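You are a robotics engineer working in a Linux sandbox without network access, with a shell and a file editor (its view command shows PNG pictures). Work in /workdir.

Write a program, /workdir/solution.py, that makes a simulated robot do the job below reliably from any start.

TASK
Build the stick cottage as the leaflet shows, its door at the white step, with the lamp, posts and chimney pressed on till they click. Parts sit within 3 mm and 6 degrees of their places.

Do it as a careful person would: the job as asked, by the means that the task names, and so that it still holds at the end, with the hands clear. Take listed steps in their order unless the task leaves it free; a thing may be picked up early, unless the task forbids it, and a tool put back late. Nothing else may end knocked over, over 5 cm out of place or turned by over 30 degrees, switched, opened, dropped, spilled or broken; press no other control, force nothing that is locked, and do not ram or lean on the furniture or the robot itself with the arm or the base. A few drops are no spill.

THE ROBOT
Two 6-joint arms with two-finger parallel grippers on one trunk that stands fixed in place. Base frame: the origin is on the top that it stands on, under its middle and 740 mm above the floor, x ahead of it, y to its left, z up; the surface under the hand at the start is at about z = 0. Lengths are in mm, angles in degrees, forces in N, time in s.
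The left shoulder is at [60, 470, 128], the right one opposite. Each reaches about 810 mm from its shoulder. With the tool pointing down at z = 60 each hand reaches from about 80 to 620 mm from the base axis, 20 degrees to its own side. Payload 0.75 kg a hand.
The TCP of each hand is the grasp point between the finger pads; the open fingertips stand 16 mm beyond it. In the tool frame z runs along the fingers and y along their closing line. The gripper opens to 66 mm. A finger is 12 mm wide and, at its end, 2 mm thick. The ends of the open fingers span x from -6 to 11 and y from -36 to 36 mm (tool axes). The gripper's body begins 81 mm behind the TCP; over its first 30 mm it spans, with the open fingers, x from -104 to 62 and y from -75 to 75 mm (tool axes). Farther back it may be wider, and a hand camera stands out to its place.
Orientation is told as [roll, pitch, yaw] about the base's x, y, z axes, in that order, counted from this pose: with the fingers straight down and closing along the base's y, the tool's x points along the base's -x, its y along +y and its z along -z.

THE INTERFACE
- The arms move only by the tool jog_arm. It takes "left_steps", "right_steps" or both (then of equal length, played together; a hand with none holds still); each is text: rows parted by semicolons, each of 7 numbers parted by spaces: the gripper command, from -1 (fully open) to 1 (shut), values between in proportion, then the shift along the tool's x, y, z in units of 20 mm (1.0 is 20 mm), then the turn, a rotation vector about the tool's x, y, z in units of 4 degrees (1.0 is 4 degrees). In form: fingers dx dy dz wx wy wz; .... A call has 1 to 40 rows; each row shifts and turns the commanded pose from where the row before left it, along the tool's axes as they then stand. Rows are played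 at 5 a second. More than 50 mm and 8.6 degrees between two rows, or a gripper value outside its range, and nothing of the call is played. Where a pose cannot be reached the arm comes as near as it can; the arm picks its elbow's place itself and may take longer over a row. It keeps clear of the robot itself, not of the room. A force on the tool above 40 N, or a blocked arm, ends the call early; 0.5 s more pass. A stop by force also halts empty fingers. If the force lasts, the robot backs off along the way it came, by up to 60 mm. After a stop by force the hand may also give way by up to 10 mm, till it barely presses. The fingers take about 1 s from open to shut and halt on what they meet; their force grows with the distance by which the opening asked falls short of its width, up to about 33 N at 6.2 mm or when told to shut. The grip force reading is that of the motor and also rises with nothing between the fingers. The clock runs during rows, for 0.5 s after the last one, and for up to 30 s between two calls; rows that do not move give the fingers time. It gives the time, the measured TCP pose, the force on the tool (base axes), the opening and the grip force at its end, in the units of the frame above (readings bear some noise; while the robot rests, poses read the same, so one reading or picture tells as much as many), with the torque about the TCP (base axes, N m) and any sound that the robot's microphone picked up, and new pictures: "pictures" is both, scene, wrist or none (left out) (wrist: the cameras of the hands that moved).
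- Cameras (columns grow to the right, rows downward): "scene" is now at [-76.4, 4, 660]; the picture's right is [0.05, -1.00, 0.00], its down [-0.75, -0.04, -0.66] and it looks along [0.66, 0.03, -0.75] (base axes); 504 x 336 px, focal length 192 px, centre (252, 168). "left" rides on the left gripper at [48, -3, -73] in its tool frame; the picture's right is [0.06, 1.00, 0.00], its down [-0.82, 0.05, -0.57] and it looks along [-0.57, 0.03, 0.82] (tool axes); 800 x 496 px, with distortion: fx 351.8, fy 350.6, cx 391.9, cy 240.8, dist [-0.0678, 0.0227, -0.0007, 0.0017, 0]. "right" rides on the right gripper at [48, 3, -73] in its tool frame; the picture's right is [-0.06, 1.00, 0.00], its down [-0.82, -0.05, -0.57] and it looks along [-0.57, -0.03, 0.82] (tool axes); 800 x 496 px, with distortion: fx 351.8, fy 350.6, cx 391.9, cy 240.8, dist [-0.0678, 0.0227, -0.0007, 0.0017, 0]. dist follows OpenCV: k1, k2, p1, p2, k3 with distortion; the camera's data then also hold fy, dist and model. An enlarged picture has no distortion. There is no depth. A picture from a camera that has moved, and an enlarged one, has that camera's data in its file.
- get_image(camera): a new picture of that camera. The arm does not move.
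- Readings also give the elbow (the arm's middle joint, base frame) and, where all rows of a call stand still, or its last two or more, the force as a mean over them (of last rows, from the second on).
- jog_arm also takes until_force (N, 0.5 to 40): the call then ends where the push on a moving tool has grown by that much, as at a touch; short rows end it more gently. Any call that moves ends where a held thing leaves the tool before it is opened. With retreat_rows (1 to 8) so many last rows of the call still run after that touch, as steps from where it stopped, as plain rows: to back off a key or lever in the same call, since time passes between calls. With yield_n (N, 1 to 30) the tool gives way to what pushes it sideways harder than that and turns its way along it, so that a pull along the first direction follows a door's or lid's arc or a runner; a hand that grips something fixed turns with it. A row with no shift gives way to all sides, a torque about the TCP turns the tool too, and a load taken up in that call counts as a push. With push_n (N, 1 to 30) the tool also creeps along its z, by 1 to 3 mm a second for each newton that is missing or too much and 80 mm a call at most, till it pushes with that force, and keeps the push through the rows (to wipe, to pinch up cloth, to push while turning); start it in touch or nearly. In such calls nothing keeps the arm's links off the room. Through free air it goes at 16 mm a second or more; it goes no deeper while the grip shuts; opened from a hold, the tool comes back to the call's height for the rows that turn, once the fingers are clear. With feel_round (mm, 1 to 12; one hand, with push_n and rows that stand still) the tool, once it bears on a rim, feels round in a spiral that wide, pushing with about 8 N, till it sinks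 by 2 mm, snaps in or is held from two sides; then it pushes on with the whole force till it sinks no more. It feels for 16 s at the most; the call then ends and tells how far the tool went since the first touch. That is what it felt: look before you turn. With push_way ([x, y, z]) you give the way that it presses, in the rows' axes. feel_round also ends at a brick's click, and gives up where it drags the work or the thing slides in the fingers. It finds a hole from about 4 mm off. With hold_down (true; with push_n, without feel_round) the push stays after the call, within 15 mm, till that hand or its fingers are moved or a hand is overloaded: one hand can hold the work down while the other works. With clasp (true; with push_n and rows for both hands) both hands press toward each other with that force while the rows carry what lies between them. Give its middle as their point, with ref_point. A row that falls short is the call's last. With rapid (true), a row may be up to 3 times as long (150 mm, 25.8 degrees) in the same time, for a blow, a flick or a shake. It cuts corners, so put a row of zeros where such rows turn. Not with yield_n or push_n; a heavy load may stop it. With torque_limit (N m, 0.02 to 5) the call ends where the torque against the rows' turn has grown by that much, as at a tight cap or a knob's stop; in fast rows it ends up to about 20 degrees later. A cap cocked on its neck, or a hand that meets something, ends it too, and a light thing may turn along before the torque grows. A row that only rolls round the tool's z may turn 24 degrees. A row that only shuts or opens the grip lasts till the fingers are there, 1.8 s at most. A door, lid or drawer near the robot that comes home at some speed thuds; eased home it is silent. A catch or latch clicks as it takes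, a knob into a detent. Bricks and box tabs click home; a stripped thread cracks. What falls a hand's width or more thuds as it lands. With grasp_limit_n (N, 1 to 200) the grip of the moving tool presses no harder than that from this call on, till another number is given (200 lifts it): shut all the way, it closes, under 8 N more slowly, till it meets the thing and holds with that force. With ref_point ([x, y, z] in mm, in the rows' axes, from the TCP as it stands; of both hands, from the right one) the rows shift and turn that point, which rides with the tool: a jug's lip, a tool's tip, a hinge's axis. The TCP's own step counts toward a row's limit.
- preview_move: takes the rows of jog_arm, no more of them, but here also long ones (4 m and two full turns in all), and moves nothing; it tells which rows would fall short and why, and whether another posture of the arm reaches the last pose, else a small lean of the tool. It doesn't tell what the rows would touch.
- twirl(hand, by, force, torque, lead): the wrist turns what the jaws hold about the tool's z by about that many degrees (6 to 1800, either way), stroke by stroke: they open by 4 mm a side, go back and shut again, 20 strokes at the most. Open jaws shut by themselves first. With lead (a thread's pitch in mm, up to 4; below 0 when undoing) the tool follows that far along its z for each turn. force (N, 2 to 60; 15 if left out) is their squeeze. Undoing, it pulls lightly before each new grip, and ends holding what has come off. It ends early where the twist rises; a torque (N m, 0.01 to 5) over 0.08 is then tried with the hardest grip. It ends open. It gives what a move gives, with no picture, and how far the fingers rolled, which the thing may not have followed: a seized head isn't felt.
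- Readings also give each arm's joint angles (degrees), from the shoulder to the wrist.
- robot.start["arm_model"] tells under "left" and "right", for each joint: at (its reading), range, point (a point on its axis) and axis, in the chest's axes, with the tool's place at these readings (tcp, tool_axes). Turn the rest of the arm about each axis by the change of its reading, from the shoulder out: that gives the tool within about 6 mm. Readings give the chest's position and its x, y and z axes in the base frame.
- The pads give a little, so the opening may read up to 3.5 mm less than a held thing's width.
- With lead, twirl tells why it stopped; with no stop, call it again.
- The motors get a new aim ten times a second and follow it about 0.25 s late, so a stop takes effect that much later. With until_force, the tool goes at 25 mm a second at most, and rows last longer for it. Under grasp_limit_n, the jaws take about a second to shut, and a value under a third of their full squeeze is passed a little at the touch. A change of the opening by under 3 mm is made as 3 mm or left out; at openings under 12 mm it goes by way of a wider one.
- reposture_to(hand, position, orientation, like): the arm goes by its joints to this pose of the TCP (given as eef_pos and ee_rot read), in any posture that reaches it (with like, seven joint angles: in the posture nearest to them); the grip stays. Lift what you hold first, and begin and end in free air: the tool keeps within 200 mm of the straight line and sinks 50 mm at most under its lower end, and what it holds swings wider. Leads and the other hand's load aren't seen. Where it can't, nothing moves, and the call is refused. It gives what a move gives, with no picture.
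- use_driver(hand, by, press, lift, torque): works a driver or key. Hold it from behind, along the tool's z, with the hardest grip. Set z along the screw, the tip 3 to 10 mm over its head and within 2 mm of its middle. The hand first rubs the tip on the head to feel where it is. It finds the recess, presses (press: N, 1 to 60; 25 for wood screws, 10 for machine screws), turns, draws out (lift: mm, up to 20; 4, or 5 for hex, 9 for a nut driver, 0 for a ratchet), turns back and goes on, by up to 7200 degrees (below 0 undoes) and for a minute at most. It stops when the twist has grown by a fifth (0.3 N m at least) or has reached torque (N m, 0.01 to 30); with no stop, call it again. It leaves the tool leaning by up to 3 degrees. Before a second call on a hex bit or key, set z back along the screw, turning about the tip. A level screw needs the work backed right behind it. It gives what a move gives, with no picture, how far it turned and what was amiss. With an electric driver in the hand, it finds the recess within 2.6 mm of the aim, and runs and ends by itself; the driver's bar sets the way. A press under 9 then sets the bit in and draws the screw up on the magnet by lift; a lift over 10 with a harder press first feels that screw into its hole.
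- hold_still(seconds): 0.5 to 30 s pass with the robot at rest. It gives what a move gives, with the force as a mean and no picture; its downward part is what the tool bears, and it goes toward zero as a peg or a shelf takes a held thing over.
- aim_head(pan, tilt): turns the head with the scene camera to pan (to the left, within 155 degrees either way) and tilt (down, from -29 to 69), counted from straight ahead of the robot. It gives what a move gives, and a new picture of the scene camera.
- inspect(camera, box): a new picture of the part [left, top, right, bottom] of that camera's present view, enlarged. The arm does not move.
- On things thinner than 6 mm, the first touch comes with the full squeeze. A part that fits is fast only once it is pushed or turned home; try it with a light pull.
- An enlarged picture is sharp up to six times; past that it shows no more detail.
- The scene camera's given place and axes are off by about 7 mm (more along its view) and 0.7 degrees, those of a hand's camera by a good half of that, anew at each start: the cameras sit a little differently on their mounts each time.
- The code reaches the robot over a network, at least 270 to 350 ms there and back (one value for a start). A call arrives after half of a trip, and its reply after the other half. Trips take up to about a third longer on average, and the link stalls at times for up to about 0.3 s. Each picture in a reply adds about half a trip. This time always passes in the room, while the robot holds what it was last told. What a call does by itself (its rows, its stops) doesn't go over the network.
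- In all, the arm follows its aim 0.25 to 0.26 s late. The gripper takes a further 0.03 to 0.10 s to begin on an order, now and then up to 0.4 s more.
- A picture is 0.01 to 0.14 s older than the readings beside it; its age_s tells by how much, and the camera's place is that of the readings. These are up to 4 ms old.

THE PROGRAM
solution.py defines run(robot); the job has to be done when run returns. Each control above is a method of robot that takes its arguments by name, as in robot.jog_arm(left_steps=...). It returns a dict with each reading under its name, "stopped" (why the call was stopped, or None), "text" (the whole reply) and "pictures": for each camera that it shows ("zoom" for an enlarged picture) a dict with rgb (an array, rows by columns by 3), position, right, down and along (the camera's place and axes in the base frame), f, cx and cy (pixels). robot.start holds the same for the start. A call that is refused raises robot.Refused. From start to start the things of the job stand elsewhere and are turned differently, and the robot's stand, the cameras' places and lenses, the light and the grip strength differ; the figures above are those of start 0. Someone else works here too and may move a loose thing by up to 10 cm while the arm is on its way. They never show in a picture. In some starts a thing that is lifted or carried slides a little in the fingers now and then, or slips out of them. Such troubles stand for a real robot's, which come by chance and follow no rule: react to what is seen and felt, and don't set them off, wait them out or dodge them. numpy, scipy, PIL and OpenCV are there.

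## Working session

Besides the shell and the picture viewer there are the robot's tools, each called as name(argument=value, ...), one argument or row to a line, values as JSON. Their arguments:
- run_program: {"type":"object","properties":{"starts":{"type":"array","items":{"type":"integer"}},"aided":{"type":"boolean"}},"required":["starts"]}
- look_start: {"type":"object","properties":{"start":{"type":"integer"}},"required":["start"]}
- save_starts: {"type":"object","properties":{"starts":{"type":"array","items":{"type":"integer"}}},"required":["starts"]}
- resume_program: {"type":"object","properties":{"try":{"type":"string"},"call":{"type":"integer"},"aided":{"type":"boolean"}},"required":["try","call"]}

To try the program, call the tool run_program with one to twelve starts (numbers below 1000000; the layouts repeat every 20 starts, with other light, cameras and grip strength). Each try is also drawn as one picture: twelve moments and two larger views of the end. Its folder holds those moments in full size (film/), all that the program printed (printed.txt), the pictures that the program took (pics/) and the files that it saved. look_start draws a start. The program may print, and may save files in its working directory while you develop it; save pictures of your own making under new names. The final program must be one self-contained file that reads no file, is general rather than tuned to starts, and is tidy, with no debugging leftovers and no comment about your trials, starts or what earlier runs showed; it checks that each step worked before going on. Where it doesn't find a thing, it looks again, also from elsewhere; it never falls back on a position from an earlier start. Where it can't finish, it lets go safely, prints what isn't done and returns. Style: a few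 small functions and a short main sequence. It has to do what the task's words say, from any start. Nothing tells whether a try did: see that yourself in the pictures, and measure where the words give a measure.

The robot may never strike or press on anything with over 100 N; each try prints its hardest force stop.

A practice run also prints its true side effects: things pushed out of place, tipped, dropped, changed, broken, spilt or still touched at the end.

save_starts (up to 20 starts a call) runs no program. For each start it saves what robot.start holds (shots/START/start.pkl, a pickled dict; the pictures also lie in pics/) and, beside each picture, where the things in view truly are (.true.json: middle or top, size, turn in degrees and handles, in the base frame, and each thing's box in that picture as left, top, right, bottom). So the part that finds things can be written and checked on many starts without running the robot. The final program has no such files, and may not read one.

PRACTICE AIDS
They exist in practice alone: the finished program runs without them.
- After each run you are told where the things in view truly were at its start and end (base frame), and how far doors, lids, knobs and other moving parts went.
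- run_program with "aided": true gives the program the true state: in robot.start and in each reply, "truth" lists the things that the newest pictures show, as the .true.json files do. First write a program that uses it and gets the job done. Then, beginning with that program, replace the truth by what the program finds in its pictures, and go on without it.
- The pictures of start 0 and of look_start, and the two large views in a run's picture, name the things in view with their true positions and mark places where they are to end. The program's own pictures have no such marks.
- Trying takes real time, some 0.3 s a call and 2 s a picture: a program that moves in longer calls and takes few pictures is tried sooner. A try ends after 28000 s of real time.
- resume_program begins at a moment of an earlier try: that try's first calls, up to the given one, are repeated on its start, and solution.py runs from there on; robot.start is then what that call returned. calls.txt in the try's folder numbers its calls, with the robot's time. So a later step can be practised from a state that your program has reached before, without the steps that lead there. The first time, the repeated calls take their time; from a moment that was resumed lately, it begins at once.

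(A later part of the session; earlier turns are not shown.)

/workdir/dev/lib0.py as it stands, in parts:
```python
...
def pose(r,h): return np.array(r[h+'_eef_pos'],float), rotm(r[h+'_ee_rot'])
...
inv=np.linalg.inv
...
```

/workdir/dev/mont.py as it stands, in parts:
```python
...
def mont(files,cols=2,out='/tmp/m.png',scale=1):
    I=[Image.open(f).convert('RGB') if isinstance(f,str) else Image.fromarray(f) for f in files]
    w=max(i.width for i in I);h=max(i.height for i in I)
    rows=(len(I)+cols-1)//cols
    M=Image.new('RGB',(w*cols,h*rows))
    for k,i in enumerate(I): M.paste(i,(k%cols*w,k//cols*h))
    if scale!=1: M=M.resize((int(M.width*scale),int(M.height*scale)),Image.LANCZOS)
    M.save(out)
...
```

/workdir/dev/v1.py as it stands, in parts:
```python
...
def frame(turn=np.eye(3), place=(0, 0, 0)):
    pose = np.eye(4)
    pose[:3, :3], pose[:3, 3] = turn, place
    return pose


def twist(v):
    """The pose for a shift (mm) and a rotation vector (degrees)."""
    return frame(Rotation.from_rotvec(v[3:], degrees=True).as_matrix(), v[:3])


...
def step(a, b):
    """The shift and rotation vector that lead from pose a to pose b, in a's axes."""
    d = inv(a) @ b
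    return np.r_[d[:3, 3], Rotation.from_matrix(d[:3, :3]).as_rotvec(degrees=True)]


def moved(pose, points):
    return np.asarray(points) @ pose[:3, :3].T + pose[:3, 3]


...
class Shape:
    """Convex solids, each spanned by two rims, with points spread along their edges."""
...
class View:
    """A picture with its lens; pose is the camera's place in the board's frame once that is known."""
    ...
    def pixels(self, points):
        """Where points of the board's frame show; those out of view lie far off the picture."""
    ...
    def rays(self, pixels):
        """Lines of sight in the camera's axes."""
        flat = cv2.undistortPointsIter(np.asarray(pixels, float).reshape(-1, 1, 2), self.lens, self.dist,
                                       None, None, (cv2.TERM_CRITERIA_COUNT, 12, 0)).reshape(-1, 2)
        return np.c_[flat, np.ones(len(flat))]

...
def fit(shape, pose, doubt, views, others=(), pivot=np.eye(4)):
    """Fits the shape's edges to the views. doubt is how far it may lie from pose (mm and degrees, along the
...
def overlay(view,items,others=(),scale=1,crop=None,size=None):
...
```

```bash
cd /workdir; cat dev/p3_vision.py dev/dbg.py
```

```text
# ---------------------------------------------------------------- vision

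class View:
    """A picture with its lens; pose is the camera's place in the board's frame once that is known."""

    def __init__(self, picture):
        self.rgb = np.asarray(picture["rgb"], np.float32)
        self.focal = picture["f"]
        self.lens = np.array([[self.focal, 0, picture["cx"]],
                              [0, picture.get("fy", self.focal), picture["cy"]], [0, 0, 1]], float)
        self.dist = np.array(picture.get("dist", np.zeros(5)), float)
        axes = np.array([picture["right"], picture["down"], picture["along"]]).T
        self.read = frame(Rotation.from_matrix(axes).as_matrix(), picture["position"])
        self.pose = None
        red, green, blue = cv2.split(cv2.GaussianBlur(self.rgb, (0, 0), 1.2))
        self.blue = (blue > 1.08 * red + 2) & (blue > 0.92 * green)
        soft = cv2.GaussianBlur(np.sqrt(self.rgb + 10), (0, 0), 0.8)
        self.slopes = [cv2.Scharr(soft, -1, *axis) / 32 for axis in ((1, 0), (0, 1))]

    def pixels(self, points):
        """Where points of the board's frame show; those out of view lie far off the picture."""
        p = moved(inv(self.pose), points)
        x, y = np.clip(p[:, :2] / np.maximum(p[:, 2:], 1e-3), -1.6, 1.6).T
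        k1, k2, p1, p2, k3 = self.dist
        r = x * x + y * y
        gain = 1 + r * (k1 + r * (k2 + r * k3))
        bent = np.c_[x * gain + 2 * p1 * x * y + p2 * (r + 2 * x * x), y * gain + p1 * (r + 2 * y * y) + 2 * p2 * x * y]
        return bent * np.diag(self.lens)[:2] + self.lens[:2, 2]

    def rays(self, pixels):
        """Lines of sight in the camera's axes."""
        flat = cv2.undistortPointsIter(np.asarray(pixels, float).reshape(-1, 1, 2), self.lens, self.dist,
                                       None, None, (cv2.TERM_CRITERIA_COUNT, 12, 0)).reshape(-1, 2)
        return np.c_[flat, np.ones(len(flat))]

    def on_level(self, pixels, z):
        """The points at height z that show at these pixels."""
        ways = self.rays(pixels) @ self.pose[:3, :3].T
        return self.pose[:3, 3] + ways * (z - self.pose[2, 3]) / np.minimum(ways[:, 2:], -1e-3)

    def inside(self, pixels, border=4):
        return ((pixels > border) & (pixels < np.array(self.rgb.shape[1::-1]) - 1 - border)).all(1)


def grid_pieces(view, pose):
    """Pieces of the printed grid: rays to their points, the piece of each point, and the board axis
    that it runs along."""
    width = 1.4
    x = np.arange(-6, 7)
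    bell = np.exp(-x * x / 2 / width ** 2) / (width * np.sqrt(2 * np.pi))
    kernels = [bell, bell * x / width ** 2, bell * (x * x - bell @ (x * x)) / width ** 4]
    grey = np.log(view.rgb.mean(2) + 10)
    gx, gy, xx, yy, xy = [cv2.sepFilter2D(grey, -1, kernels[i], kernels[j])
                          for i, j in ((1, 0), (0, 1), (2, 0), (0, 2), (1, 1))]
    unevenness = np.hypot((xx - yy) / 2, xy)
    ridge = np.maximum(unevenness - (xx + yy) / 2, 1e-9)
    angle = np.arctan2(2 * xy, xx - yy) / 2
    offset = (gy * np.cos(angle) - gx * np.sin(angle)) / ridge
    board = cv2.erode(view.blue.astype(np.uint8), np.ones((7, 7)), borderValue=0) > 0
    if board.sum() < 3000:
        return None
    line = board & (abs(offset) < 0.55) & (ridge > 0.4 * np.percentile(ridge[board], 95)) & (unevenness > 0.35 * ridge)
    rows, columns = np.nonzero(line)
    tangent = np.c_[np.cos(angle[line]), np.sin(angle[line])]
    pixels = np.c_[columns, rows] + tangent[:, ::-1] * [-1, 1] * offset[line][:, None]
    rays = view.rays(pixels)
    normals = np.cross(rays, view.rays(pixels + tangent)) @ pose[:3, :3].T
    along = (abs(normals[:, 1]) < abs(normals[:, 0])).astype(int)
    piece = np.zeros(len(rays), int)
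    for axis in (0, 1):
        spots = rows[along == axis], columns[along == axis]
        mask = np.zeros(line.shape, np.uint8)
        mask[spots] = 1
        piece[along == axis] = 2 * cv2.connectedComponents(cv2.dilate(mask, np.ones((2, 2))))[1][spots] + axis
    long = np.bincount(piece)[piece] >= 10
    return (rays[long], np.unique(piece[long], return_inverse=True)[1], along[long]) if long.sum() > 200 else None


def lock_on_grid(pose, rays, piece, along):
    """A rough camera pose, up to whole cells: its turn from the lines' directions, its height from their
    spacing and its place from their phase."""
    pose = pose.copy()
    moments = np.zeros((piece.max() + 1, 3, 3))
    np.add.at(moments, piece, rays[:, :, None] * rays[:, None, :])
    spread, axes = np.linalg.eigh(moments)
    ways = np.eye(3)[along[np.unique(piece, return_index=True)[1]]]
    trust = np.minimum(spread[:, 1] / np.percentile(spread[:, 1], 80), 1)
    for scale in (0.2, 0.15, 0.1, 0.07, 0.05, 0.03, 0.03, 0.02, 0.02):
        normals = axes[:, :, 0] @ pose[:3, :3].T
        miss, slope = (normals * ways).sum(1), np.cross(normals, ways)
        weighted = slope.T * trust / (1 + (miss / scale) ** 2) ** 2
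        turn = np.linalg.solve(weighted @ slope + 1e-3 * np.eye(3), -weighted @ miss)
        pose[:3, :3] = Rotation.from_rotvec(turn).as_matrix() @ pose[:3, :3]
    sights = rays @ pose[:3, :3].T
    spots = (sights * np.eye(3)[1 - along]).sum(1) / -sights[:, 2]
    heights = (pose[2, 3] - BOARD_TOP) * np.linspace(0.85, 1.15, 121)
    waves = np.exp(2j * np.pi / GRID_PITCH * heights[:, None] * spots) @ np.eye(2)[1 - along]
    best = abs(waves).sum(1).argmax()
    pose[2, 3] = BOARD_TOP + heights[best]
    pose[:2, 3] += wrapped(GRID_PHASE - np.angle(waves[best]) / 2 / np.pi * GRID_PITCH - pose[:2, 3])
    return pose


def wrapped(length):
    return (length + GRID_PITCH / 2) % GRID_PITCH - GRID_PITCH / 2


def settle_on_grid(pose, rays, along, focal):
    """The camera pose near this one that puts the points on the grid, and the share of them that it does."""
    pose, across = pose.copy(), np.eye(3)[1 - along]
    for scale in (5, 4, 3, 2, 1.5, 1, 1, 0.7, 0.7, 0.7):
        sights = rays @ pose[:3, :3].T
        depth = (BOARD_TOP - pose[2, 3]) / sights[:, 2]
        spots = sights * depth[:, None]
        slope = across - np.outer((sights * across).sum(1) / sights[:, 2], [0, 0, 1])
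        in_pixels = focal / depth / norm(slope, axis=1)
        miss = wrapped(((spots + pose[:3, 3]) * across).sum(1) - GRID_PHASE[1 - along]) * in_pixels
        slope = np.c_[slope, np.cross(spots, slope)] * in_pixels[:, None]
        weighted = slope.T / (1 + (miss / scale) ** 2) ** 2
        change = np.linalg.solve(weighted @ slope + 1e-3 * np.eye(6), -weighted @ miss)
        pose = frame(Rotation.from_rotvec(change[3:]).as_matrix() @ pose[:3, :3], pose[:3, 3] + change[:3])
    return pose, min(np.mean(abs(miss[along == axis]) < 1) if (along == axis).sum() > 40 else 0 for axis in (0, 1))


def right_cell(view, things):
    """Shifts the camera by whole cells till the blue in the picture lies where the board should be bare."""
    pixels = np.mgrid[6:view.rgb.shape[1]:14, 6:view.rgb.shape[0]:14].reshape(2, -1).T
    spots = view.on_level(pixels[view.blue[pixels[:, 1], pixels[:, 0]]], BOARD_TOP)
    shifts = [np.array([i, j, 0]) * GRID_PITCH for i in range(-2, 3) for j in range(-2, 3)]

    def wrongly_blue(shift):
        covered = (abs(spots + shift)[:, :2] > BOARD_HALF).any(1)
        for shape, pose in things:
            covered |= shape.hides(pose, view.pose[:3, 3] + shift, spots + shift)
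        return covered.sum() + norm(shift) / 5

    view.pose = at(*min(shifts, key=wrongly_blue)) @ view.pose


def locate(view, guess, things=None):
    """Sets the camera's pose from the grid and tells whether that worked; else the guess stays. With things
    to go by, the guess may be some cells off."""
    view.pose = guess
    pieces = grid_pieces(view, guess)
    if pieces is None:
        return False
    rays, _, along = pieces
    pose, share = max((settle_on_grid(start, rays, along, view.focal) for start in (guess, lock_on_grid(guess, *pieces))),
                      key=lambda found: found[1])
    if share < 0.8 or norm(step(guess, pose)[3:]) > 12:
        return False
    view.pose = pose
    if things:
        right_cell(view, things)
    else:
        aim = guess[:3, 2] * (BOARD_TOP - guess[2, 3]) / guess[2, 2] + guess[:3, 3]
        slip = (moved(pose @ inv(guess), aim) - aim)[:2]
        view.pose = at(*(wrapped(slip) - slip)) @ pose
    return True


def edge_marks(view, shape, pose, pivot, others, reach):
    """For each visible edge point: how it moves across its edge (pixels per mm and degree about the pivot),
    and the offsets and strengths of the picture's edges that lie within reach (mm) of it."""
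    points, eye = moved(pose, shape.points), view.pose[:3, 3]
    pixels = view.pixels(points)
    tangent = view.pixels(moved(pose, shape.points + shape.tangents)) - pixels
    scale = view.focal / norm(points - eye, axis=1)
    seen = view.inside(pixels) & (norm(tangent, axis=1) > 0.12 * scale) & ~shape.hides(pose, eye, points)
    for other, place in others:
        seen &= ~other.hides(place, eye, points)
    if not seen.any():
        return np.zeros((0, 6)), np.zeros((0, 6)), np.zeros((0, 6))
    points, pixels, tangent = points[seen], pixels[seen], tangent[seen] / norm(tangent[seen], axis=1)[:, None]
    normal = tangent[:, ::-1] * [-1, 1]
    slope = np.array([((view.pixels(moved(pivot @ twist(0.1 * unit) @ inv(pivot), points)) - pixels) * normal).sum(1) / 0.1
                      for unit in np.eye(6)]).T
    span = int(np.clip(reach * scale[seen].mean(), 5, 40))
    path = (pixels[:, None] + np.arange(-span, span + 1)[:, None] * normal[:, None]).astype(np.float32)
    gx, gy = [cv2.remap(s, path[..., 0], path[..., 1], cv2.INTER_LINEAR) for s in view.slopes]
    across, lengthwise = [norm(gx * d[:, :1, None] + gy * d[:, 1:, None], axis=2) for d in (normal, tangent)]
    before, here, after = across[:, :-2], across[:, 1:-1], across[:, 2:]
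    strength = np.maximum(here - 1.5 * lengthwise[:, 1:-1] - 0.05, 0) * ((here > before) & (here >= after))
    offset = np.arange(1 - span, span) + (before - after) / np.minimum(2 * (before - 2 * here + after), -1e-6)
    best = np.argsort(-strength, axis=1)[:, :6]
    strength = np.take_along_axis(strength, best, 1)
    return slope, np.take_along_axis(offset, best, 1).clip(-span, span), strength / (strength + 0.4)


def fit(shape, pose, doubt, views, others=(), pivot=np.eye(4)):
    """Fits the shape's edges to the views. doubt is how far it may lie from pose (mm and degrees, along the
    axes of pivot, a frame on the shape). Gives the pose, and the share of its edges that were found there."""
    doubt, change, share = np.array(doubt, float), np.zeros(6), 0
    first = pose
    for tries, widths in ((80, (5, 3.5, 2.5, 1.8, 1.3, 1, 1)), (1, (1.5, 1, 0.8, 0.8)), (1, (1, 0.7, 0.7))):
        reach = 2 + (tries > 1) * 2 * (doubt[:3].max() + doubt[3:].max() / 2)
        marks = [edge_marks(view, shape, pose, pose @ pivot, others, reach) for view in views]
        slope, offset, strength = map(np.vstack, zip(*marks))
        if len(slope) < 12:
            return first, 0
        trials = np.random.default_rng(0).normal(size=(tries, 6)) * doubt * np.linspace(0, 1.3, tries)[:, None]
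        for width in widths:
            match = strength * np.exp(-0.5 * ((offset - (trials @ slope.T)[..., None]) / width) ** 2)
            total = match.sum(2) + 0.08
            weighted = slope.T * (match.sum(2) / total)[:, None] * 0.3 / width ** 2
            pull = ((match * offset).sum(2) / total) @ slope * 0.3 / width ** 2 - change / doubt ** 2
            trials = np.linalg.solve(weighted @ slope + np.diag(doubt ** -2), pull[..., None])[..., 0]
        best = (0.3 * np.log(total).sum(1) - 0.5 * (((trials + change) / doubt) ** 2).sum(1)).argmax()
        change, share = change + trials[best], np.mean(total[best] > 0.2)
        pose = pose @ pivot @ twist(trials[best]) @ inv(pivot)
    return pose, share


def overlay(view,items,others=(),scale=1,crop=None,size=None):
    I=cv2.resize(view.rgb.astype(np.uint8),None,fx=scale,fy=scale,interpolation=cv2.INTER_CUBIC); allp=[]
    for (shape,pose),col in zip(items,[(0,255,0),(255,0,255),(0,255,255),(255,255,0)]*6):
        P=moved(pose,shape.points); eye=view.pose[:3,3]; ok=~shape.hides(pose,eye,P)
        for o,pl in others: ok&=~o.hides(pl,eye,P)
        px=view.pixels(P); ok&=view.inside(px); allp.append(px[ok])
        for u in px[ok]: cv2.circle(I,tuple(int(round(x)) for x in ((u+.5)*scale-.5)*16),int(14*max(1,scale/2.5)),col,-1,cv2.LINE_AA,4)
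    if crop and len(allp[0]):
        lo,hi=allp[0].min(0),allp[0].max(0); c=(lo+hi)/2*scale; r=max(hi-lo)*scale/2+crop*scale
        I=cv2.getRectSubPix(I,(int(2*r),int(2*r)),tuple(float(x) for x in c))
    if size: I=cv2.resize(I,(size,int(size*I.shape[0]/I.shape[1])),interpolation=cv2.INTER_AREA)
    return I
```

```bash
cd /workdir; cat dev/kin0.py dev/arm0.py dev/exp_servo.py; cat /tmp/t6.py; cat dev/mont.py
```

```text
JOINTS=[0,1,3,4,5,6]
class Chain:
    def __init__(s,start,h):
        m=start['arm_model'][h]
        s.at=np.array(m['at'])[JOINTS]; s.point=np.array(m['point'])[JOINTS]+start['chest position']
        s.axis=np.array(m['axis'])[JOINTS]; s.axis/=np.linalg.norm(s.axis,axis=1)[:,None]
        s.tool=frame(Rot.from_matrix(np.array(m['tool_axes']).T).as_matrix(),np.add(m['tcp'],start['chest position']))
    def fk(s,q,jac=False):
        T=np.eye(4); A=[];P=[]
        for a,p,d in zip(s.axis,s.point,np.radians(q-s.at)):
            A.append(T[:3,:3]@a); P.append(apply(T,p))
            R=Rot.from_rotvec(a*d).as_matrix(); T=T@frame(R,p-R@p)
        T=T@s.tool
        if not jac: return T
        A=np.array(A); return T,np.vstack([np.cross(A,T[:3,3]-np.array(P)).T,A.T])*np.pi/180
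    def ik(s,goal,q):
        q=np.array(q,float)
        for _ in range(30):
            T,J=s.fk(q,True); e=np.r_[goal[:3,3]-T[:3,3],Rot.from_matrix(goal[:3,:3]@T[:3,:3].T).as_rotvec()]
            d=np.linalg.solve(J,e); q+=d/max(1,abs(d).max()/15)
            if abs(d).max()<1e-4: break
        return q
def step(A,B):
    D=inv(A)@B; return np.r_[D[:3,3],Rot.from_matrix(D[:3,:3]).as_rotvec(degrees=True)]
def tpose(r,h): return frame(rotm(r[h+'_ee_rot']),r[h+'_eef_pos'])
class Arm:
    def __init__(s,robot,h):
        s.robot,s.h=robot,h; s.C=Chain(robot.start,h); s.take(robot.start); s.aim=s.q.copy(); s.side=np.zeros(6)
    def take(s,r):
        s.r=r; s.T=tpose(r,s.h); s.q=s.C.ik(s.T,np.array(r[s.h+'_joint angles'])[JOINTS])
    def band(s):
        rad=np.linalg.norm(s.T[:2,3]-s.C.point[1,:2]); return np.array([.3,.0013*rad,.33,.15,.2,.33])
    def play(s,path,hold=1):
        b=s.band(); aim=s.aim.copy(); q=s.q.copy(); side=s.side.copy(); steps=[]; ref=q.copy()
        for w in path:
            new=np.where(abs(w-ref)>.06,np.sign(w-ref),side); ref=np.where(abs(w-ref)>.06,w,ref)
            a=aim+(w-q)+b*(new-side); steps.append(step(s.C.fk(aim),s.C.fk(a))); aim,q,side=a,w,new
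        q0=s.q.copy(); s.take(s.robot.jog_arm(**{s.h+'_steps':rows(-1,steps+[np.zeros(6)]*hold)}))
        s.side=side; s.aim=aim
    def goto(s,G,n=None):
        d=step(s.T,G); n=n or int(max(1,np.linalg.norm(d[:3])/25,np.linalg.norm(d[3:])/6)+.99); q=s.q; path=[]
        for t in np.arange(1,n+1)/n:
            q=s.C.ik(s.T@twist(np.r_[d[:3]*t,np.radians(d[3:])*t]),q); path.append(q)
        s.play(path)
class Arm:
    def __init__(s,robot,h):
        s.robot,s.h=robot,h; s.C=Chain(robot.start,h); s.take(robot.start); s.aim=s.q.copy(); s.side=np.zeros(6)
    def take(s,r):
        s.r=r; s.T=tpose(r,s.h); s.q=s.C.ik(s.T,np.array(r[s.h+'_joint angles'])[JOINTS])
    def band(s):
        rad=np.linalg.norm(s.T[:2,3]-s.C.point[1,:2]); return np.array([.3,.0013*rad,.33,.15,.2,.33])
    def play(s,path,hold=1):
        b=s.band(); aim=s.aim.copy(); q=s.q.copy(); side=s.side.copy(); steps=[]; ref=q.copy()
        for w in path:
            new=np.where(abs(w-ref)>.06,np.sign(w-ref),side); ref=np.where(abs(w-ref)>.06,w,ref)
            a=aim+(w-q)+b*(new-side); steps.append(step(s.C.fk(aim),s.C.fk(a))); aim,q,side=a,w,new
        q0=s.q.copy(); s.take(s.robot.jog_arm(**{s.h+'_steps':rows(-1,steps+[np.zeros(6)]*hold)}))
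        s.side=side; s.aim=aim
    def goto(s,G,n=None):
        d=step(s.T,G); n=n or int(max(1,np.linalg.norm(d[:3])/25,np.linalg.norm(d[3:])/6)+.99); q=s.q; path=[]
        for t in np.arange(1,n+1)/n:
            q=s.C.ik(s.T@twist(np.r_[d[:3]*t,np.radians(d[3:])*t]),q); path.append(q)
        s.play(path)
def run(robot):
    np.set_printoptions(precision=2,suppress=True,linewidth=200)
    rng=np.random.default_rng(1)
    robot.reposture_to(hand='right',position=[250,-400,260],orientation=[0,0,0])
    A=Arm(robot,'left'); tip=np.array([0,0,70.]); out=[]
    for k in range(18):
        mode=k%3
        G=frame(rotm([0,0,0]),[rng.uniform(200,380),rng.uniform(30,120),150]); goal=apply(G,tip)
        A.goto(flat(0,rng.uniform(20,80),30)@G); H=flat(0,0,4)@G; A.goto(H); errs=[]
        for it in range(10):
            T,J=A.C.fk(A.q,True); p=apply(T,tip); J=J.copy(); J[:3]+=np.cross(J[3:].T,p-T[:3,3]).T
            way=J[:3,1]/J[2,1] if mode==2 else np.array([0,0,1.])
            e=goal+way*np.clip(p[2]-goal[2],0,10)-p; e[2]=goal[2]+4-p[2]; er=Rot.from_matrix(G[:3,:3]@T[:3,:3].T).as_rotvec()
            errs.append(round(float(np.hypot(*e[:2])),1))
            if np.hypot(*e[:2])<.5 and abs(e[2])<2 and np.degrees(abs(er)).max()<.8: break
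            if mode==0 or abs(e[2])>2 or np.degrees(abs(er)).max()>.8 or np.hypot(*e[:2])>3: d=np.linalg.solve(J,np.r_[e,er])
            else:
                W=np.array([1,1,0,30,30,30.]); f=[0,3,4,5]; d=np.zeros(6); M=J[:,f]*W[:,None]
                d[f]=np.linalg.solve(M.T@M+np.diag([1,.1,.1,.01]),M.T@(W*np.r_[e,er]))
            A.play([A.q+d])
        p=apply(A.T,tip); dz=goal[2]-p[2]
        if mode==2: d=np.zeros(6); d[1]=dz/J[2,1]; A.play([A.q+d/2,A.q+d])
        else: A.goto(flat(0,0,dz)@A.T,2)
        print(mode,errs,'land',apply(A.T,tip)-goal)
from v1 import *; import pickle,time,json
from mont import mont
np.set_printoptions(precision=2,suppress=True,linewidth=200)
things=[(RACKS,at()),(PLOT,at(z=19)),(LAMP,at(-90,-150,19)),(CHIMNEY,at(-90,-235,19)),(ROOF,at(45,-195,19))]+[(POST,at(*p,19)) for p in POST_RACKS]+[(WALL,at(*p,19)) for p in WALL_RACKS]
log=pickle.load(open('/tmp/geo.pkl','rb')); B=at(367,-6,0,1.0); O=[]
for i,k in ((0,1),(12,5),(15,6),(22,9),(25,3),(27,2),(30,2),(32,4),(35,4),(38,4),(41,4),(19,10)):
    v=View(log[i]['pic']); t=time.time(); ok=locate(v,inv(B)@v.read,things); t1=time.time()
    s,p=things[k]; q,share=fit(s,p@at(2,-2,0,2),[3,3,.01,.01,.01,3],[v]); print(i,ok,step(log[i]['T'],v.pose),step(p,q),round(share,2),round(t1-t,2),round(time.time()-t1,2))
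    O.append(overlay(v,[(s,q)],scale=3,crop=10,size=400))
mont(O,4,'/tmp/a.png')
import sys,numpy as np
from PIL import Image
def mont(files,cols=2,out='/tmp/m.png',scale=1):
    I=[Image.open(f).convert('RGB') if isinstance(f,str) else Image.fromarray(f) for f in files]
    w=max(i.width for i in I);h=max(i.height for i in I)
    rows=(len(I)+cols-1)//cols
    M=Image.new('RGB',(w*cols,h*rows))
    for k,i in enumerate(I): M.paste(i,(k%cols*w,k//cols*h))
    if scale!=1: M=M.resize((int(M.width*scale),int(M.height*scale)),Image.LANCZOS)
    M.save(out)
if __name__=='__main__': mont(sys.argv[3:],int(sys.argv[2]),sys.argv[1])
```

View /workdir/start0/pics/000_scene.png

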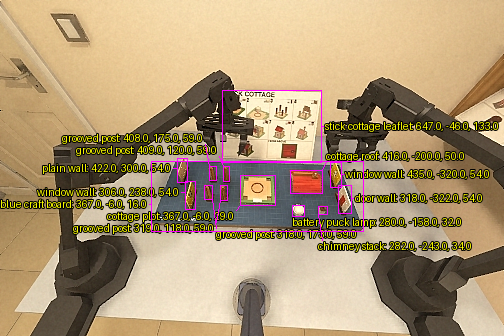

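View /workdir/start0/pics/000_left.png

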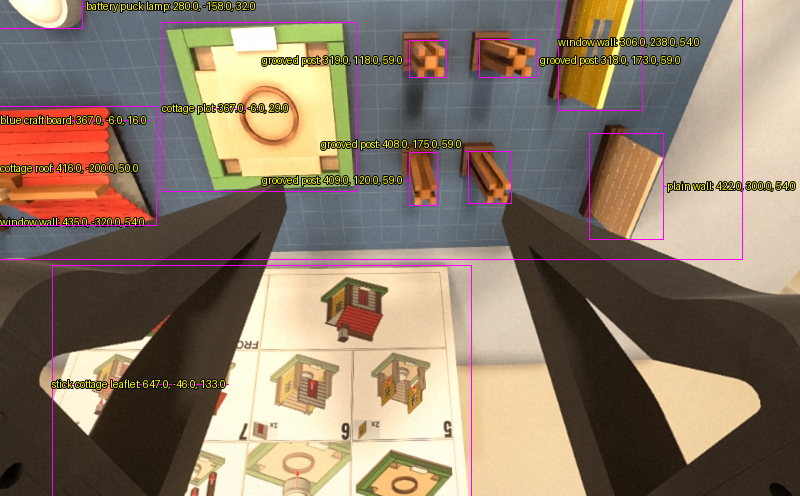

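View /workdir/start0/pics/000_right.png

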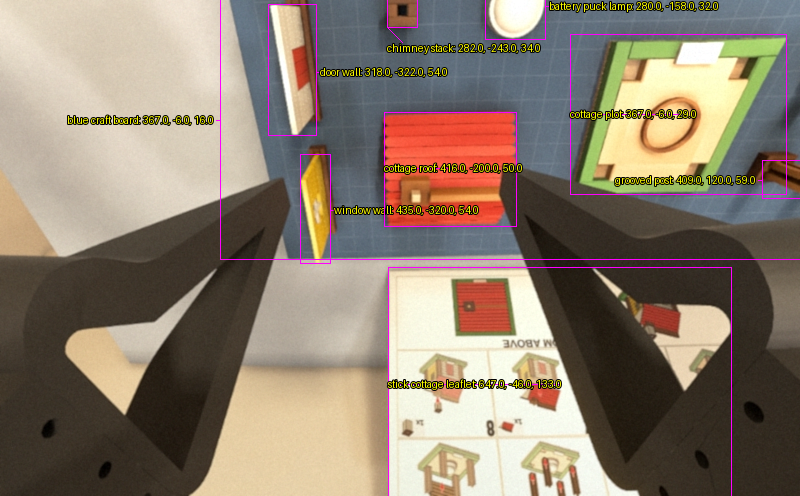

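```bash
cd /workdir; cat shots/0/pics/*scene*.true.json | head -c 5000; echo; cat dev/base0.py; ls runs/005_start0/pics | head -100 | tr '\n' ' '
```

```text
{"time_s": 0.0, "things": [{"name": "cottage plot", "centre": [367.0, -6.0, 29.0], "size": [132.0, 132.0, 19.0], "yaw": -89.0, "tilt": 0, "foot_top_z": [19.0, 38.0], "box": [240, 175, 275, 205]}, {"name": "plain wall", "centre": [422.0, 300.0, 54.0], "size": [81.0, 4.0, 70.0], "yaw": 1.0, "tilt": 0, "foot_top_z": [19.0, 89.0], "box": [177, 158, 187, 182]}, {"name": "window wall", "centre": [306.0, 238.0, 54.0], "size": [81.0, 4.0, 70.0], "yaw": 1.0, "tilt": 0, "foot_top_z": [19.0, 89.0], "box": [185, 181, 195, 209]}, {"name": "window wall", "centre": [435.0, -320.0, 54.0], "size": [81.0, 4.0, 70.0], "yaw": 1.0, "tilt": 0, "foot_top_z": [19.0, 89.0], "box": [330, 162, 341, 187]}, {"name": "door wall", "centre": [318.0, -322.0, 54.0], "size": [81.0, 4.0, 70.0], "yaw": 1.0, "tilt": 0, "foot_top_z": [19.0, 89.0], "box": [338, 185, 351, 213]}, {"name": "cottage roof", "centre": [416.0, -200.0, 50.0], "size": [110.0, 112.0, 61.0], "yaw": -89.0, "tilt": 0, "foot_top_z": [19.0, 80.0], "box": [290, 170, 322, 193]}, {"name": "battery puck lamp", "centre": [280.0, -158.0, 32.0], "size": [40.0, 40.0, 26.0], "yaw": -89.0, "tilt": 0, "foot_top_z": [19.0, 45.0], "box": [292, 205, 304, 216]}, {"name": "grooved post", "centre": [319.0, 118.0, 59.0], "size": [16.0, 16.0, 80.0], "yaw": -89.0, "tilt": 0, "foot_top_z": [19.0, 99.0], "box": [220, 185, 227, 200]}, {"name": "grooved post", "centre": [409.0, 120.0, 59.0], "size": [16.0, 16.0, 80.0], "yaw": -89.0, "tilt": 0, "foot_top_z": [19.0, 99.0], "box": [223, 166, 229, 181]}, {"name": "grooved post", "centre": [318.0, 173.0, 59.0], "size": [16.0, 16.0, 80.0], "yaw": -89.0, "tilt": 0,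 "foot_top_z": [19.0, 99.0], "box": [204, 185, 212, 199]}, {"name": "grooved post", "centre": [408.0, 175.0, 59.0], "size": [16.0, 16.0, 80.0], "yaw": -89.0, "tilt": 0, "foot_top_z": [19.0, 99.0], "box": [209, 166, 216, 180]}, {"name": "chimney stack", "centre": [282.0, -243.0, 34.0], "size": [21.0, 21.0, 30.0], "yaw": -89.0, "tilt": 0, "foot_top_z": [19.0, 49.0], "box": [318, 206, 327, 214]}, {"name": "blue craft board", "centre": [367.0, -6.0, 16.0], "size": [740.0, 300.0, 31.0], "yaw": -89.0, "tilt": 0, "foot_top_z": [0.0, 31.0], "box": [151, 161, 363, 231]}, {"name": "stick cottage leaflet", "centre": [647.0, -46.0, 133.0], "size": [420.0, 193.0, 265.0], "yaw": -90.0, "tilt": 0, "foot_top_z": [0.0, 265.0], "box": [222, 90, 321, 162]}]}
import numpy as np, pickle, time
from scipy.spatial.transform import Rotation as Rot
R0=np.diag([-1.,1.,-1.])
def rotm(rpy): return Rot.from_euler('xyz',rpy,degrees=True).as_matrix()@R0
def pose(r,h): return np.array(r[h+'_eef_pos'],float), rotm(r[h+'_ee_rot'])
def rows(g,steps): return '; '.join('%.3f '%g+' '.join('%.5f'%v for v in np.r_[np.array(s[:3])/20,np.array(s[3:])/4]) for s in steps)
def line(r,tag,h):
    print(tag, r['time'], r['stopped'], r[h+'_eef_pos'], r[h+'_ee_rot'], 'F',r[h+'_contact_force'], 'J',r[h+'_joint angles'], 'w',r[h+'_gripper_width'])
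000_left.json 000_left.png 000_right.json 000_right.png 000_scene.json 000_scene.png 004_left.json 004_left.png 005_zoom.json 005_zoom.png 007_zoom.json 007_zoom.png 010_left.json 010_left.png 011_zoom.json 011_zoom.png 012_zoom.json 012_zoom.png 014_zoom.json 014_zoom.png 017_left.json 017_left.png 018_zoom.json 018_zoom.png 020_zoom.json 020_zoom.png 023_left.json 023_left.png 024_zoom.json 024_zoom.png 029_left.json 029_left.png 030_zoom.json 030_zoom.png 031_zoom.json 031_zoom.png 035_left.json 035_left.png 036_zoom.json 036_zoom.png 037_zoom.json 037_zoom.png 039_zoom.json 039_zoom.png 042_left.json 042_left.png 043_zoom.json 043_zoom.png 045_zoom.json 045_zoom.png 048_left.json 048_left.png 049_zoom.json 049_zoom.png 051_zoom.json 051_zoom.png 056_right.json 056_right.png 057_zoom.json 057_zoom.png 060_right.json 060_right.png 061_zoom.json 061_zoom.png 063_zoom.json 063_zoom.png 066_right.json 066_right.png 067_zoom.json 067_zoom.png 071_right.json 071_right.png 072_zoom.json 072_zoom.png 073_zoom.json 073_zoom.png 077_right.json 077_right.png 078_zoom.json 078_zoom.png 079_zoom.json 079_zoom.png 083_right.json 083_right.png 084_zoom.json 084_zoom.png 085_zoom.json 085_zoom.png 089_right.json 089_right.png 090_zoom.json 090_zoom.png 094_right.json 094_right.png 095_zoom.json 095_zoom.png 
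```

```bash
cd /workdir; cat > /tmp/f1.py <<'E'
from v1 import *; import pickle
from mont import mont
O=[]
for s in (0,3,7):
    st=pickle.load(open(f'shots/{s}/start.pkl','rb'))
    for h in ('left','right'):
        I=st['pictures'][h]['rgb']
        I=(255*(I/255.)**0.6).astype(np.uint8)
        O.append(cv2.resize(I[150:330,200:600],None,fx=2.2,fy=2.2,interpolation=cv2.INTER_CUBIC))
mont(O,2,'/tmp/a.png')
print(st.keys()); print({k:v for k,v in st['pictures']['left'].items() if k!='rgb'})
E
./py /tmp/f1.py
```

```text
dict_keys(['stopped', 'text', 'time', 'left_eef_pos', 'left_ee_rot', 'left_contact_force', 'left_torque', 'left_gripper_width', 'left_grasp_force', 'left_joint angles', 'left_elbow', 'right_eef_pos', 'right_ee_rot', 'right_contact_force', 'right_torque', 'right_gripper_width', 'right_grasp_force', 'right_joint angles', 'right_elbow', 'chest position', 'chest axes', 'head pan, tilt', 'pictures', 'arm_model'])
{'position': array([232.9,  64.3, 353.6]), 'right': array([-0.0562,  0.9982,  0.0204]), 'down': array([0.8229, 0.0347, 0.5672]), 'along': array([ 0.5654,  0.0487, -0.8234]), 'f': 351.8, 'cx': 391.9, 'cy': 240.8, 'fy': 350.6, 'dist': array([-0.0678,  0.0227, -0.0007,  0.0017,  0.    ]), 'model': 'radial', 'age_s': 0.048}
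```

View /tmp/a.png

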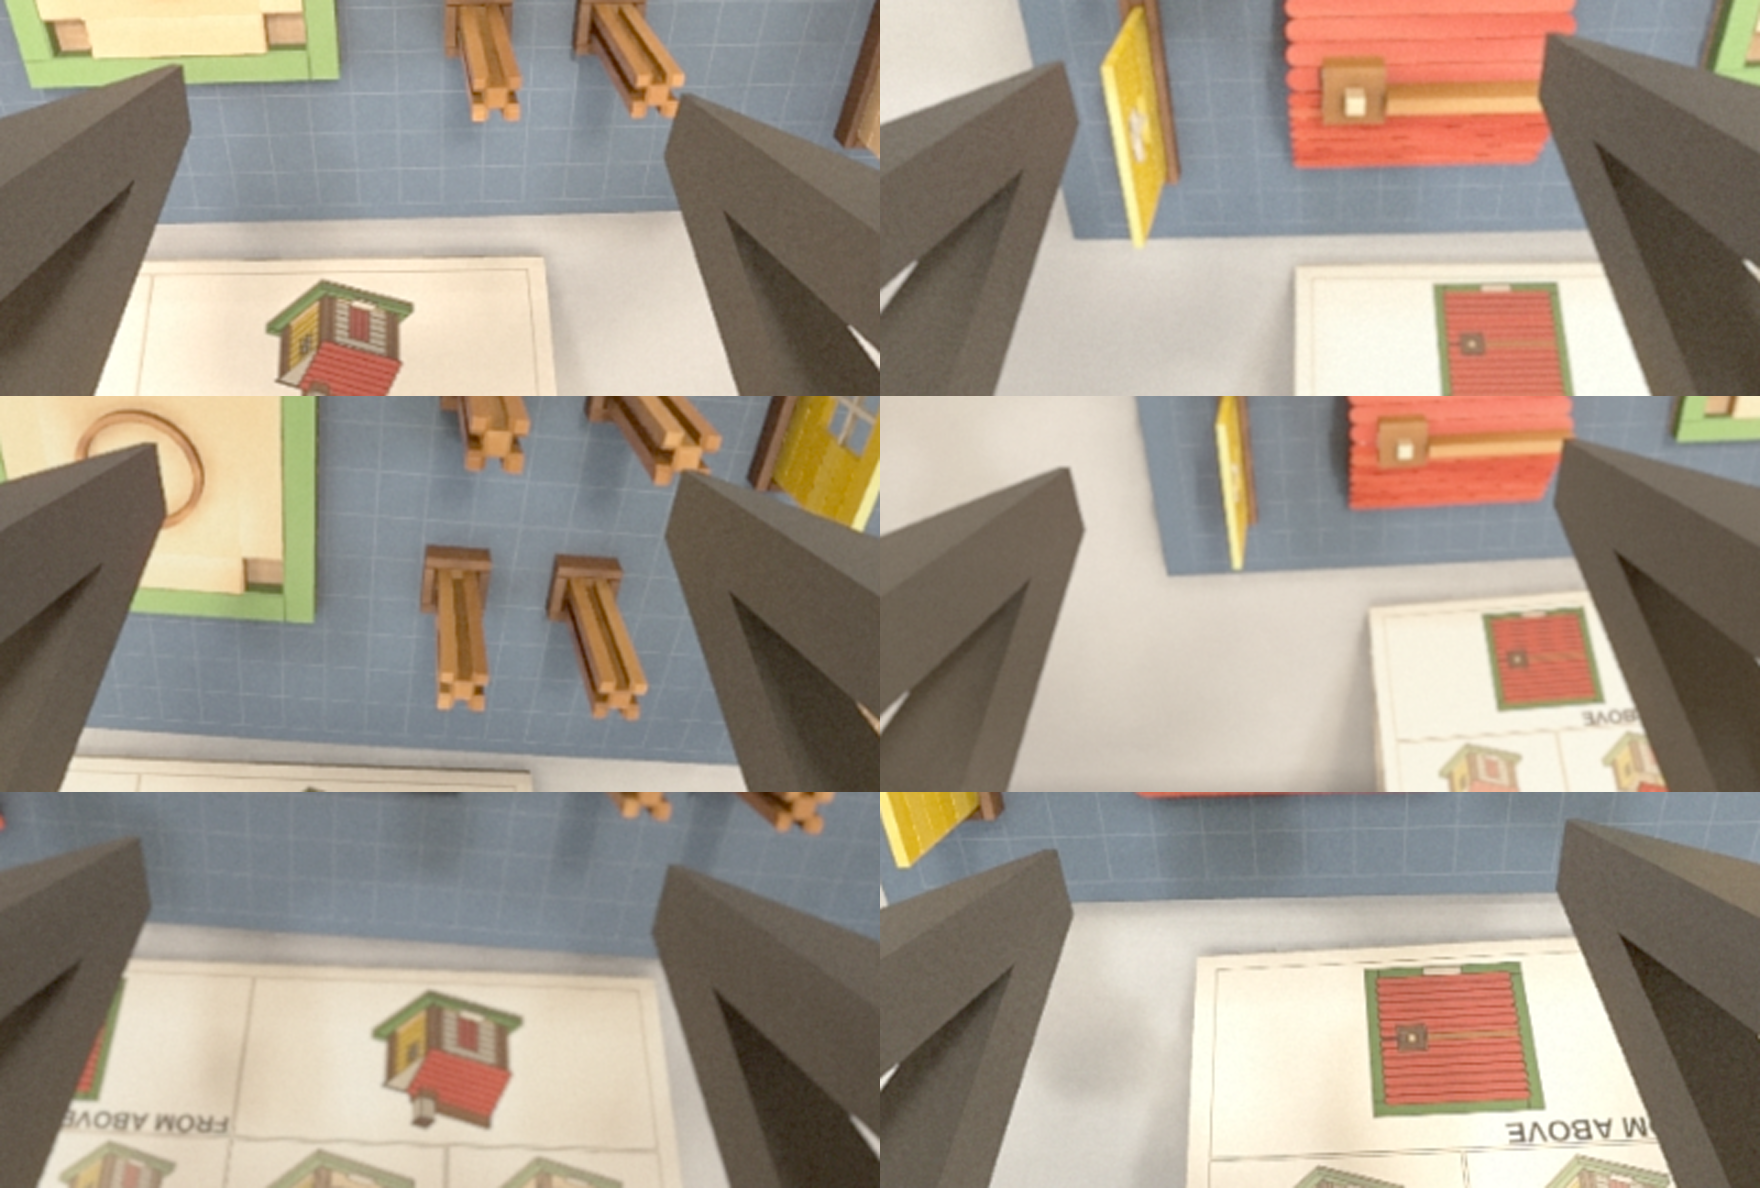

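```bash
cd /workdir; cat > /tmp/f2.py <<'E'
from v1 import *; import pickle
from mont import mont
np.set_printoptions(precision=2,suppress=True,linewidth=200)
R0=np.diag([-1.,1,-1])
def tp(r,h): return frame(Rotation.from_euler('xyz',r[h+'_ee_rot'],degrees=True).as_matrix()@R0,r[h+'_eef_pos'])
V=[]
for s in range(20):
    st=pickle.load(open(f'shots/{s}/start.pkl','rb'))
    for h in ('left','right'):
        v=View(st['pictures'][h]); v.pose=inv(tp(st,h))@v.read; v.h=h; v.s=s; V.append(v)
        if s<3: print(s,h,v.pose[:3,3],Rotation.from_matrix(v.pose[:3,:3]).as_rotvec(degrees=True),v.lens[[0,1,0,1],[0,1,2,2]],st[h+'_gripper_width'])
v=V[0]
for px,y in (((283,179),-33),((287,205),-33),((244,329),-33),((200,236),-33),((510,193),33),((502,221),33),((200+737/2.2,150+394/2.2),33),((600,150+205/2.2),33)):
    w=v.rays([px])[0]@v.pose[:3,:3].T; e=v.pose[:3,3]; print(px,e+w*(y-e[1])/w[1])
pickle.dump(V,open('/tmp/V.pkl','wb'))
E
./py /tmp/f2.py
```

```text
0 left [ 46.96  -4.11 -73.42] [-28.02 -26.44  83.6 ] [351.8 350.6 391.9 240.8] 66.0
0 right [ 47.03   3.33 -73.22] [-26.84 -28.53  90.26] [351.8 350.6 391.9 240.8] 66.0
1 left [ 48.21  -4.06 -73.33] [-28.03 -26.58  83.57] [351.8 350.6 391.9 240.8] 66.1
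1 right [ 46.89   2.88 -72.91] [-26.88 -28.69  90.18] [351.8 350.6 391.9 240.8] 66.1
2 left [ 47.7   -4.64 -73.44] [-28.   -26.41  83.59] [351.8 350.6 391.9 240.8] 66.0
2 right [ 47.11   3.17 -73.19] [-26.73 -28.53  90.18] [351.8 350.6 391.9 240.8] 66.0
(283, 179) [  1.96 -33.    19.26]
(287, 205) [ -7.1  -33.    20.05]
(244, 329) [-14.38 -33.   -22.5 ]
(200, 236) [ 14.07 -33.   -27.82]
(510, 193) [ 2.07 33.   17.97]
(502, 221) [-7.67 33.   18.12]
(535.0, 329.09090909090907) [-14.41  33.   -18.95]
(600, 243.1818181818182) [ 15.28  33.   -25.87]
```

```bash
cd /workdir; cat > /tmp/f3.py <<'E'
from v1 import *; import pickle
from mont import mont
from scipy.optimize import least_squares
np.set_printoptions(precision=2,suppress=True,linewidth=200)
V=pickle.load(open('/tmp/V.pkl','rb'))
def mk(p,w=33):
    a,b,t,A,B,Y,zt,yi=p
    return Shape(*[[[(a,s*w,zt),(b,s*w,zt),(b,s*(w+t),zt),(a,s*(w+t),zt)],[(A,s*(w+yi),-20),(B,s*(w+yi),-20),(B,s*(w+Y),-20),(A,s*(w+Y),-20)]] for s in (-1,1)],spacing=1.5)
def segs(p,s,w=33):
    a,b,t,A,B,Y,zt,yi=p
    return [((a,s*w,zt),(b,s*w,zt)),((a,s*w,zt),(A,s*(w+yi),-20)),((b,s*(w+t),zt),(B,s*(w+Y),-20)),((b,s*w,zt),(B,s*(w+yi),-20))]
p=np.array([-5,5,1.5,-13,13,14,16,0.])
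P=[np.eye(4)]*len(V)
from v1 import fit
sh=mk(p)
P=[fit(sh,np.eye(4),[3,3,3,.4,.4,.4],[v])[0] for v in V]
def meas(v,pose,p,span):
    out=[]
    for s in (-1,1):
        for k,(a,b) in enumerate(segs(p,s)):
            a,b=np.array(a),np.array(b); t=np.linspace(.12,.9,8 if k==0 else 25)[:,None]
            X=moved(pose,a+(b-a)*t); px=v.pixels(X); tg=v.pixels(moved(pose,a+(b-a)*(t+.01)))-px; tg/=norm(tg,axis=1)[:,None]; n=tg[:,::-1]*[-1,1]
            o=np.arange(-span,span+.01,.1); path=(px[:,None]+o[:,None]*n[:,None]).astype(np.float32)
            gx,gy=[cv2.remap(q,path[...,0],path[...,1],cv2.INTER_CUBIC) for q in v.slopes]
            ac=norm(gx*n[:,:1,None]+gy*n[:,1:,None],axis=2); i=ac.argmax(1); ok=(i>0)&(i<len(o)-1)
            out.append((s,k,t[ok],(px+o[i][:,None]*n)[ok],n[ok]))
    return out
X=np.array([step(np.eye(4),q) for q in P])
for span in (6,4,2.5,2):
    M=[meas(v,twist(x),p,span) for v,x in zip(V,X)]
    def one(p,x,v,m):
        pose=twist(x); r=[]
        for s,k,t,px,n in m:
            a,b=map(np.array,segs(p,s)[k]); r.append(((v.pixels(moved(pose,a+(b-a)*t))-px)*n).sum(1)*(1 if k<3 else .5))
        return np.concatenate(r)
    for it in range(4):
        n=8+6*len(V); H=np.zeros((n,n)); g=np.zeros(n); rs=[]
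        for i,(v,m) in enumerate(zip(V,M)):
            r=one(p,X[i],v,m); J=np.array([(one(p+1e-3*e[:8],X[i]+1e-3*e[8:],v,m)-r)/1e-3 for e in np.eye(14)]).T
            w=1/(1+(r/.5)**2)**2/.5**2*.3; idx=np.r_[:8,8+6*i:14+6*i]; H[np.ix_(idx,idx)]+=J.T*w@J; g[idx]-=J.T*w@r; rs.append(r)
            pr=np.array([2.5,2.5,2.5,.3,.3,.3])**-2.; H[idx[8:],idx[8:]]+=pr; g[idx[8:]]-=pr*X[i]
        H[2,2]+=100; H[7,7]+=1
        d=np.linalg.solve(H+1e-3*np.eye(n),g); p=p+d[:8]; X=X+d[8:].reshape(-1,6)
    print(span,p,np.median(abs(np.concatenate(rs))),X.mean(0),X.std(0))
print(X[0::2].mean(0),X[1::2].mean(0)); print(X[:12])
pickle.dump((p,X),open('/tmp/finger.pkl','wb'))
O=[overlay(V[i],[(mk(p),twist(X[i]))],scale=2.2)[330:730,440:1320] for i in (0,1,6,7,14,15)]
mont(O,2,'/tmp/a.png')
E
./py /tmp/f3.py
```

```text
6 [ -2.     8.08   1.39 -13.28  15.79  16.82  17.41   2.5 ] 0.13552503302967384 [ 0.   -0.42 -0.02  0.03  0.    0.01] [2.43 2.45 3.09 0.11 0.12 0.2 ]
4 [ -2.01   8.04   1.43 -14.07  15.6   17.4   17.5    2.99] 0.12265395089574957 [ 0.   -0.42 -0.01  0.04  0.    0.01] [2.46 2.47 3.13 0.13 0.13 0.2 ]
2.5 [ -2.01   8.01   1.51 -14.03  15.63  17.3   17.52   2.97] 0.10950528006500862 [ 0.   -0.42 -0.01  0.05  0.    0.01] [2.46 2.48 3.14 0.13 0.13 0.21]
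2 [ -2.01   8.     1.55 -14.05  15.63  17.28  17.52   2.98] 0.1049006042562256 [ 0.   -0.42 -0.    0.05  0.    0.01] [2.46 2.48 3.13 0.13 0.13 0.21]
[-0.36 -0.42  0.18 -0.    0.04  0.09] [ 0.37 -0.42 -0.19  0.09 -0.04 -0.07]
[[-5.93  0.04  1.37  0.02 -0.05  0.12]
 [-3.73  0.37  6.86 -0.16 -0.03 -0.11]
 [-1.89  1.4  -2.62 -0.07  0.06  0.  ]
 [ 1.55  0.78  1.4   0.11  0.1  -0.14]
 [-1.23 -1.94  5.13  0.04  0.18  0.32]
 [-6.05 -0.29  1.85  0.44 -0.09 -0.35]
 [-0.26  1.44 -2.11  0.13 -0.01 -0.2 ]
 [-2.33  1.01  4.32  0.08 -0.13 -0.09]
 [ 0.99 -2.2   5.17  0.11  0.04 -0.24]
 [ 3.71  2.48 -3.86  0.01 -0.19 -0.13]
 [-0.9   7.35  0.11 -0.17  0.08  0.  ]
 [ 1.08 -1.22 -4.03  0.11 -0.04  0.23]]
```

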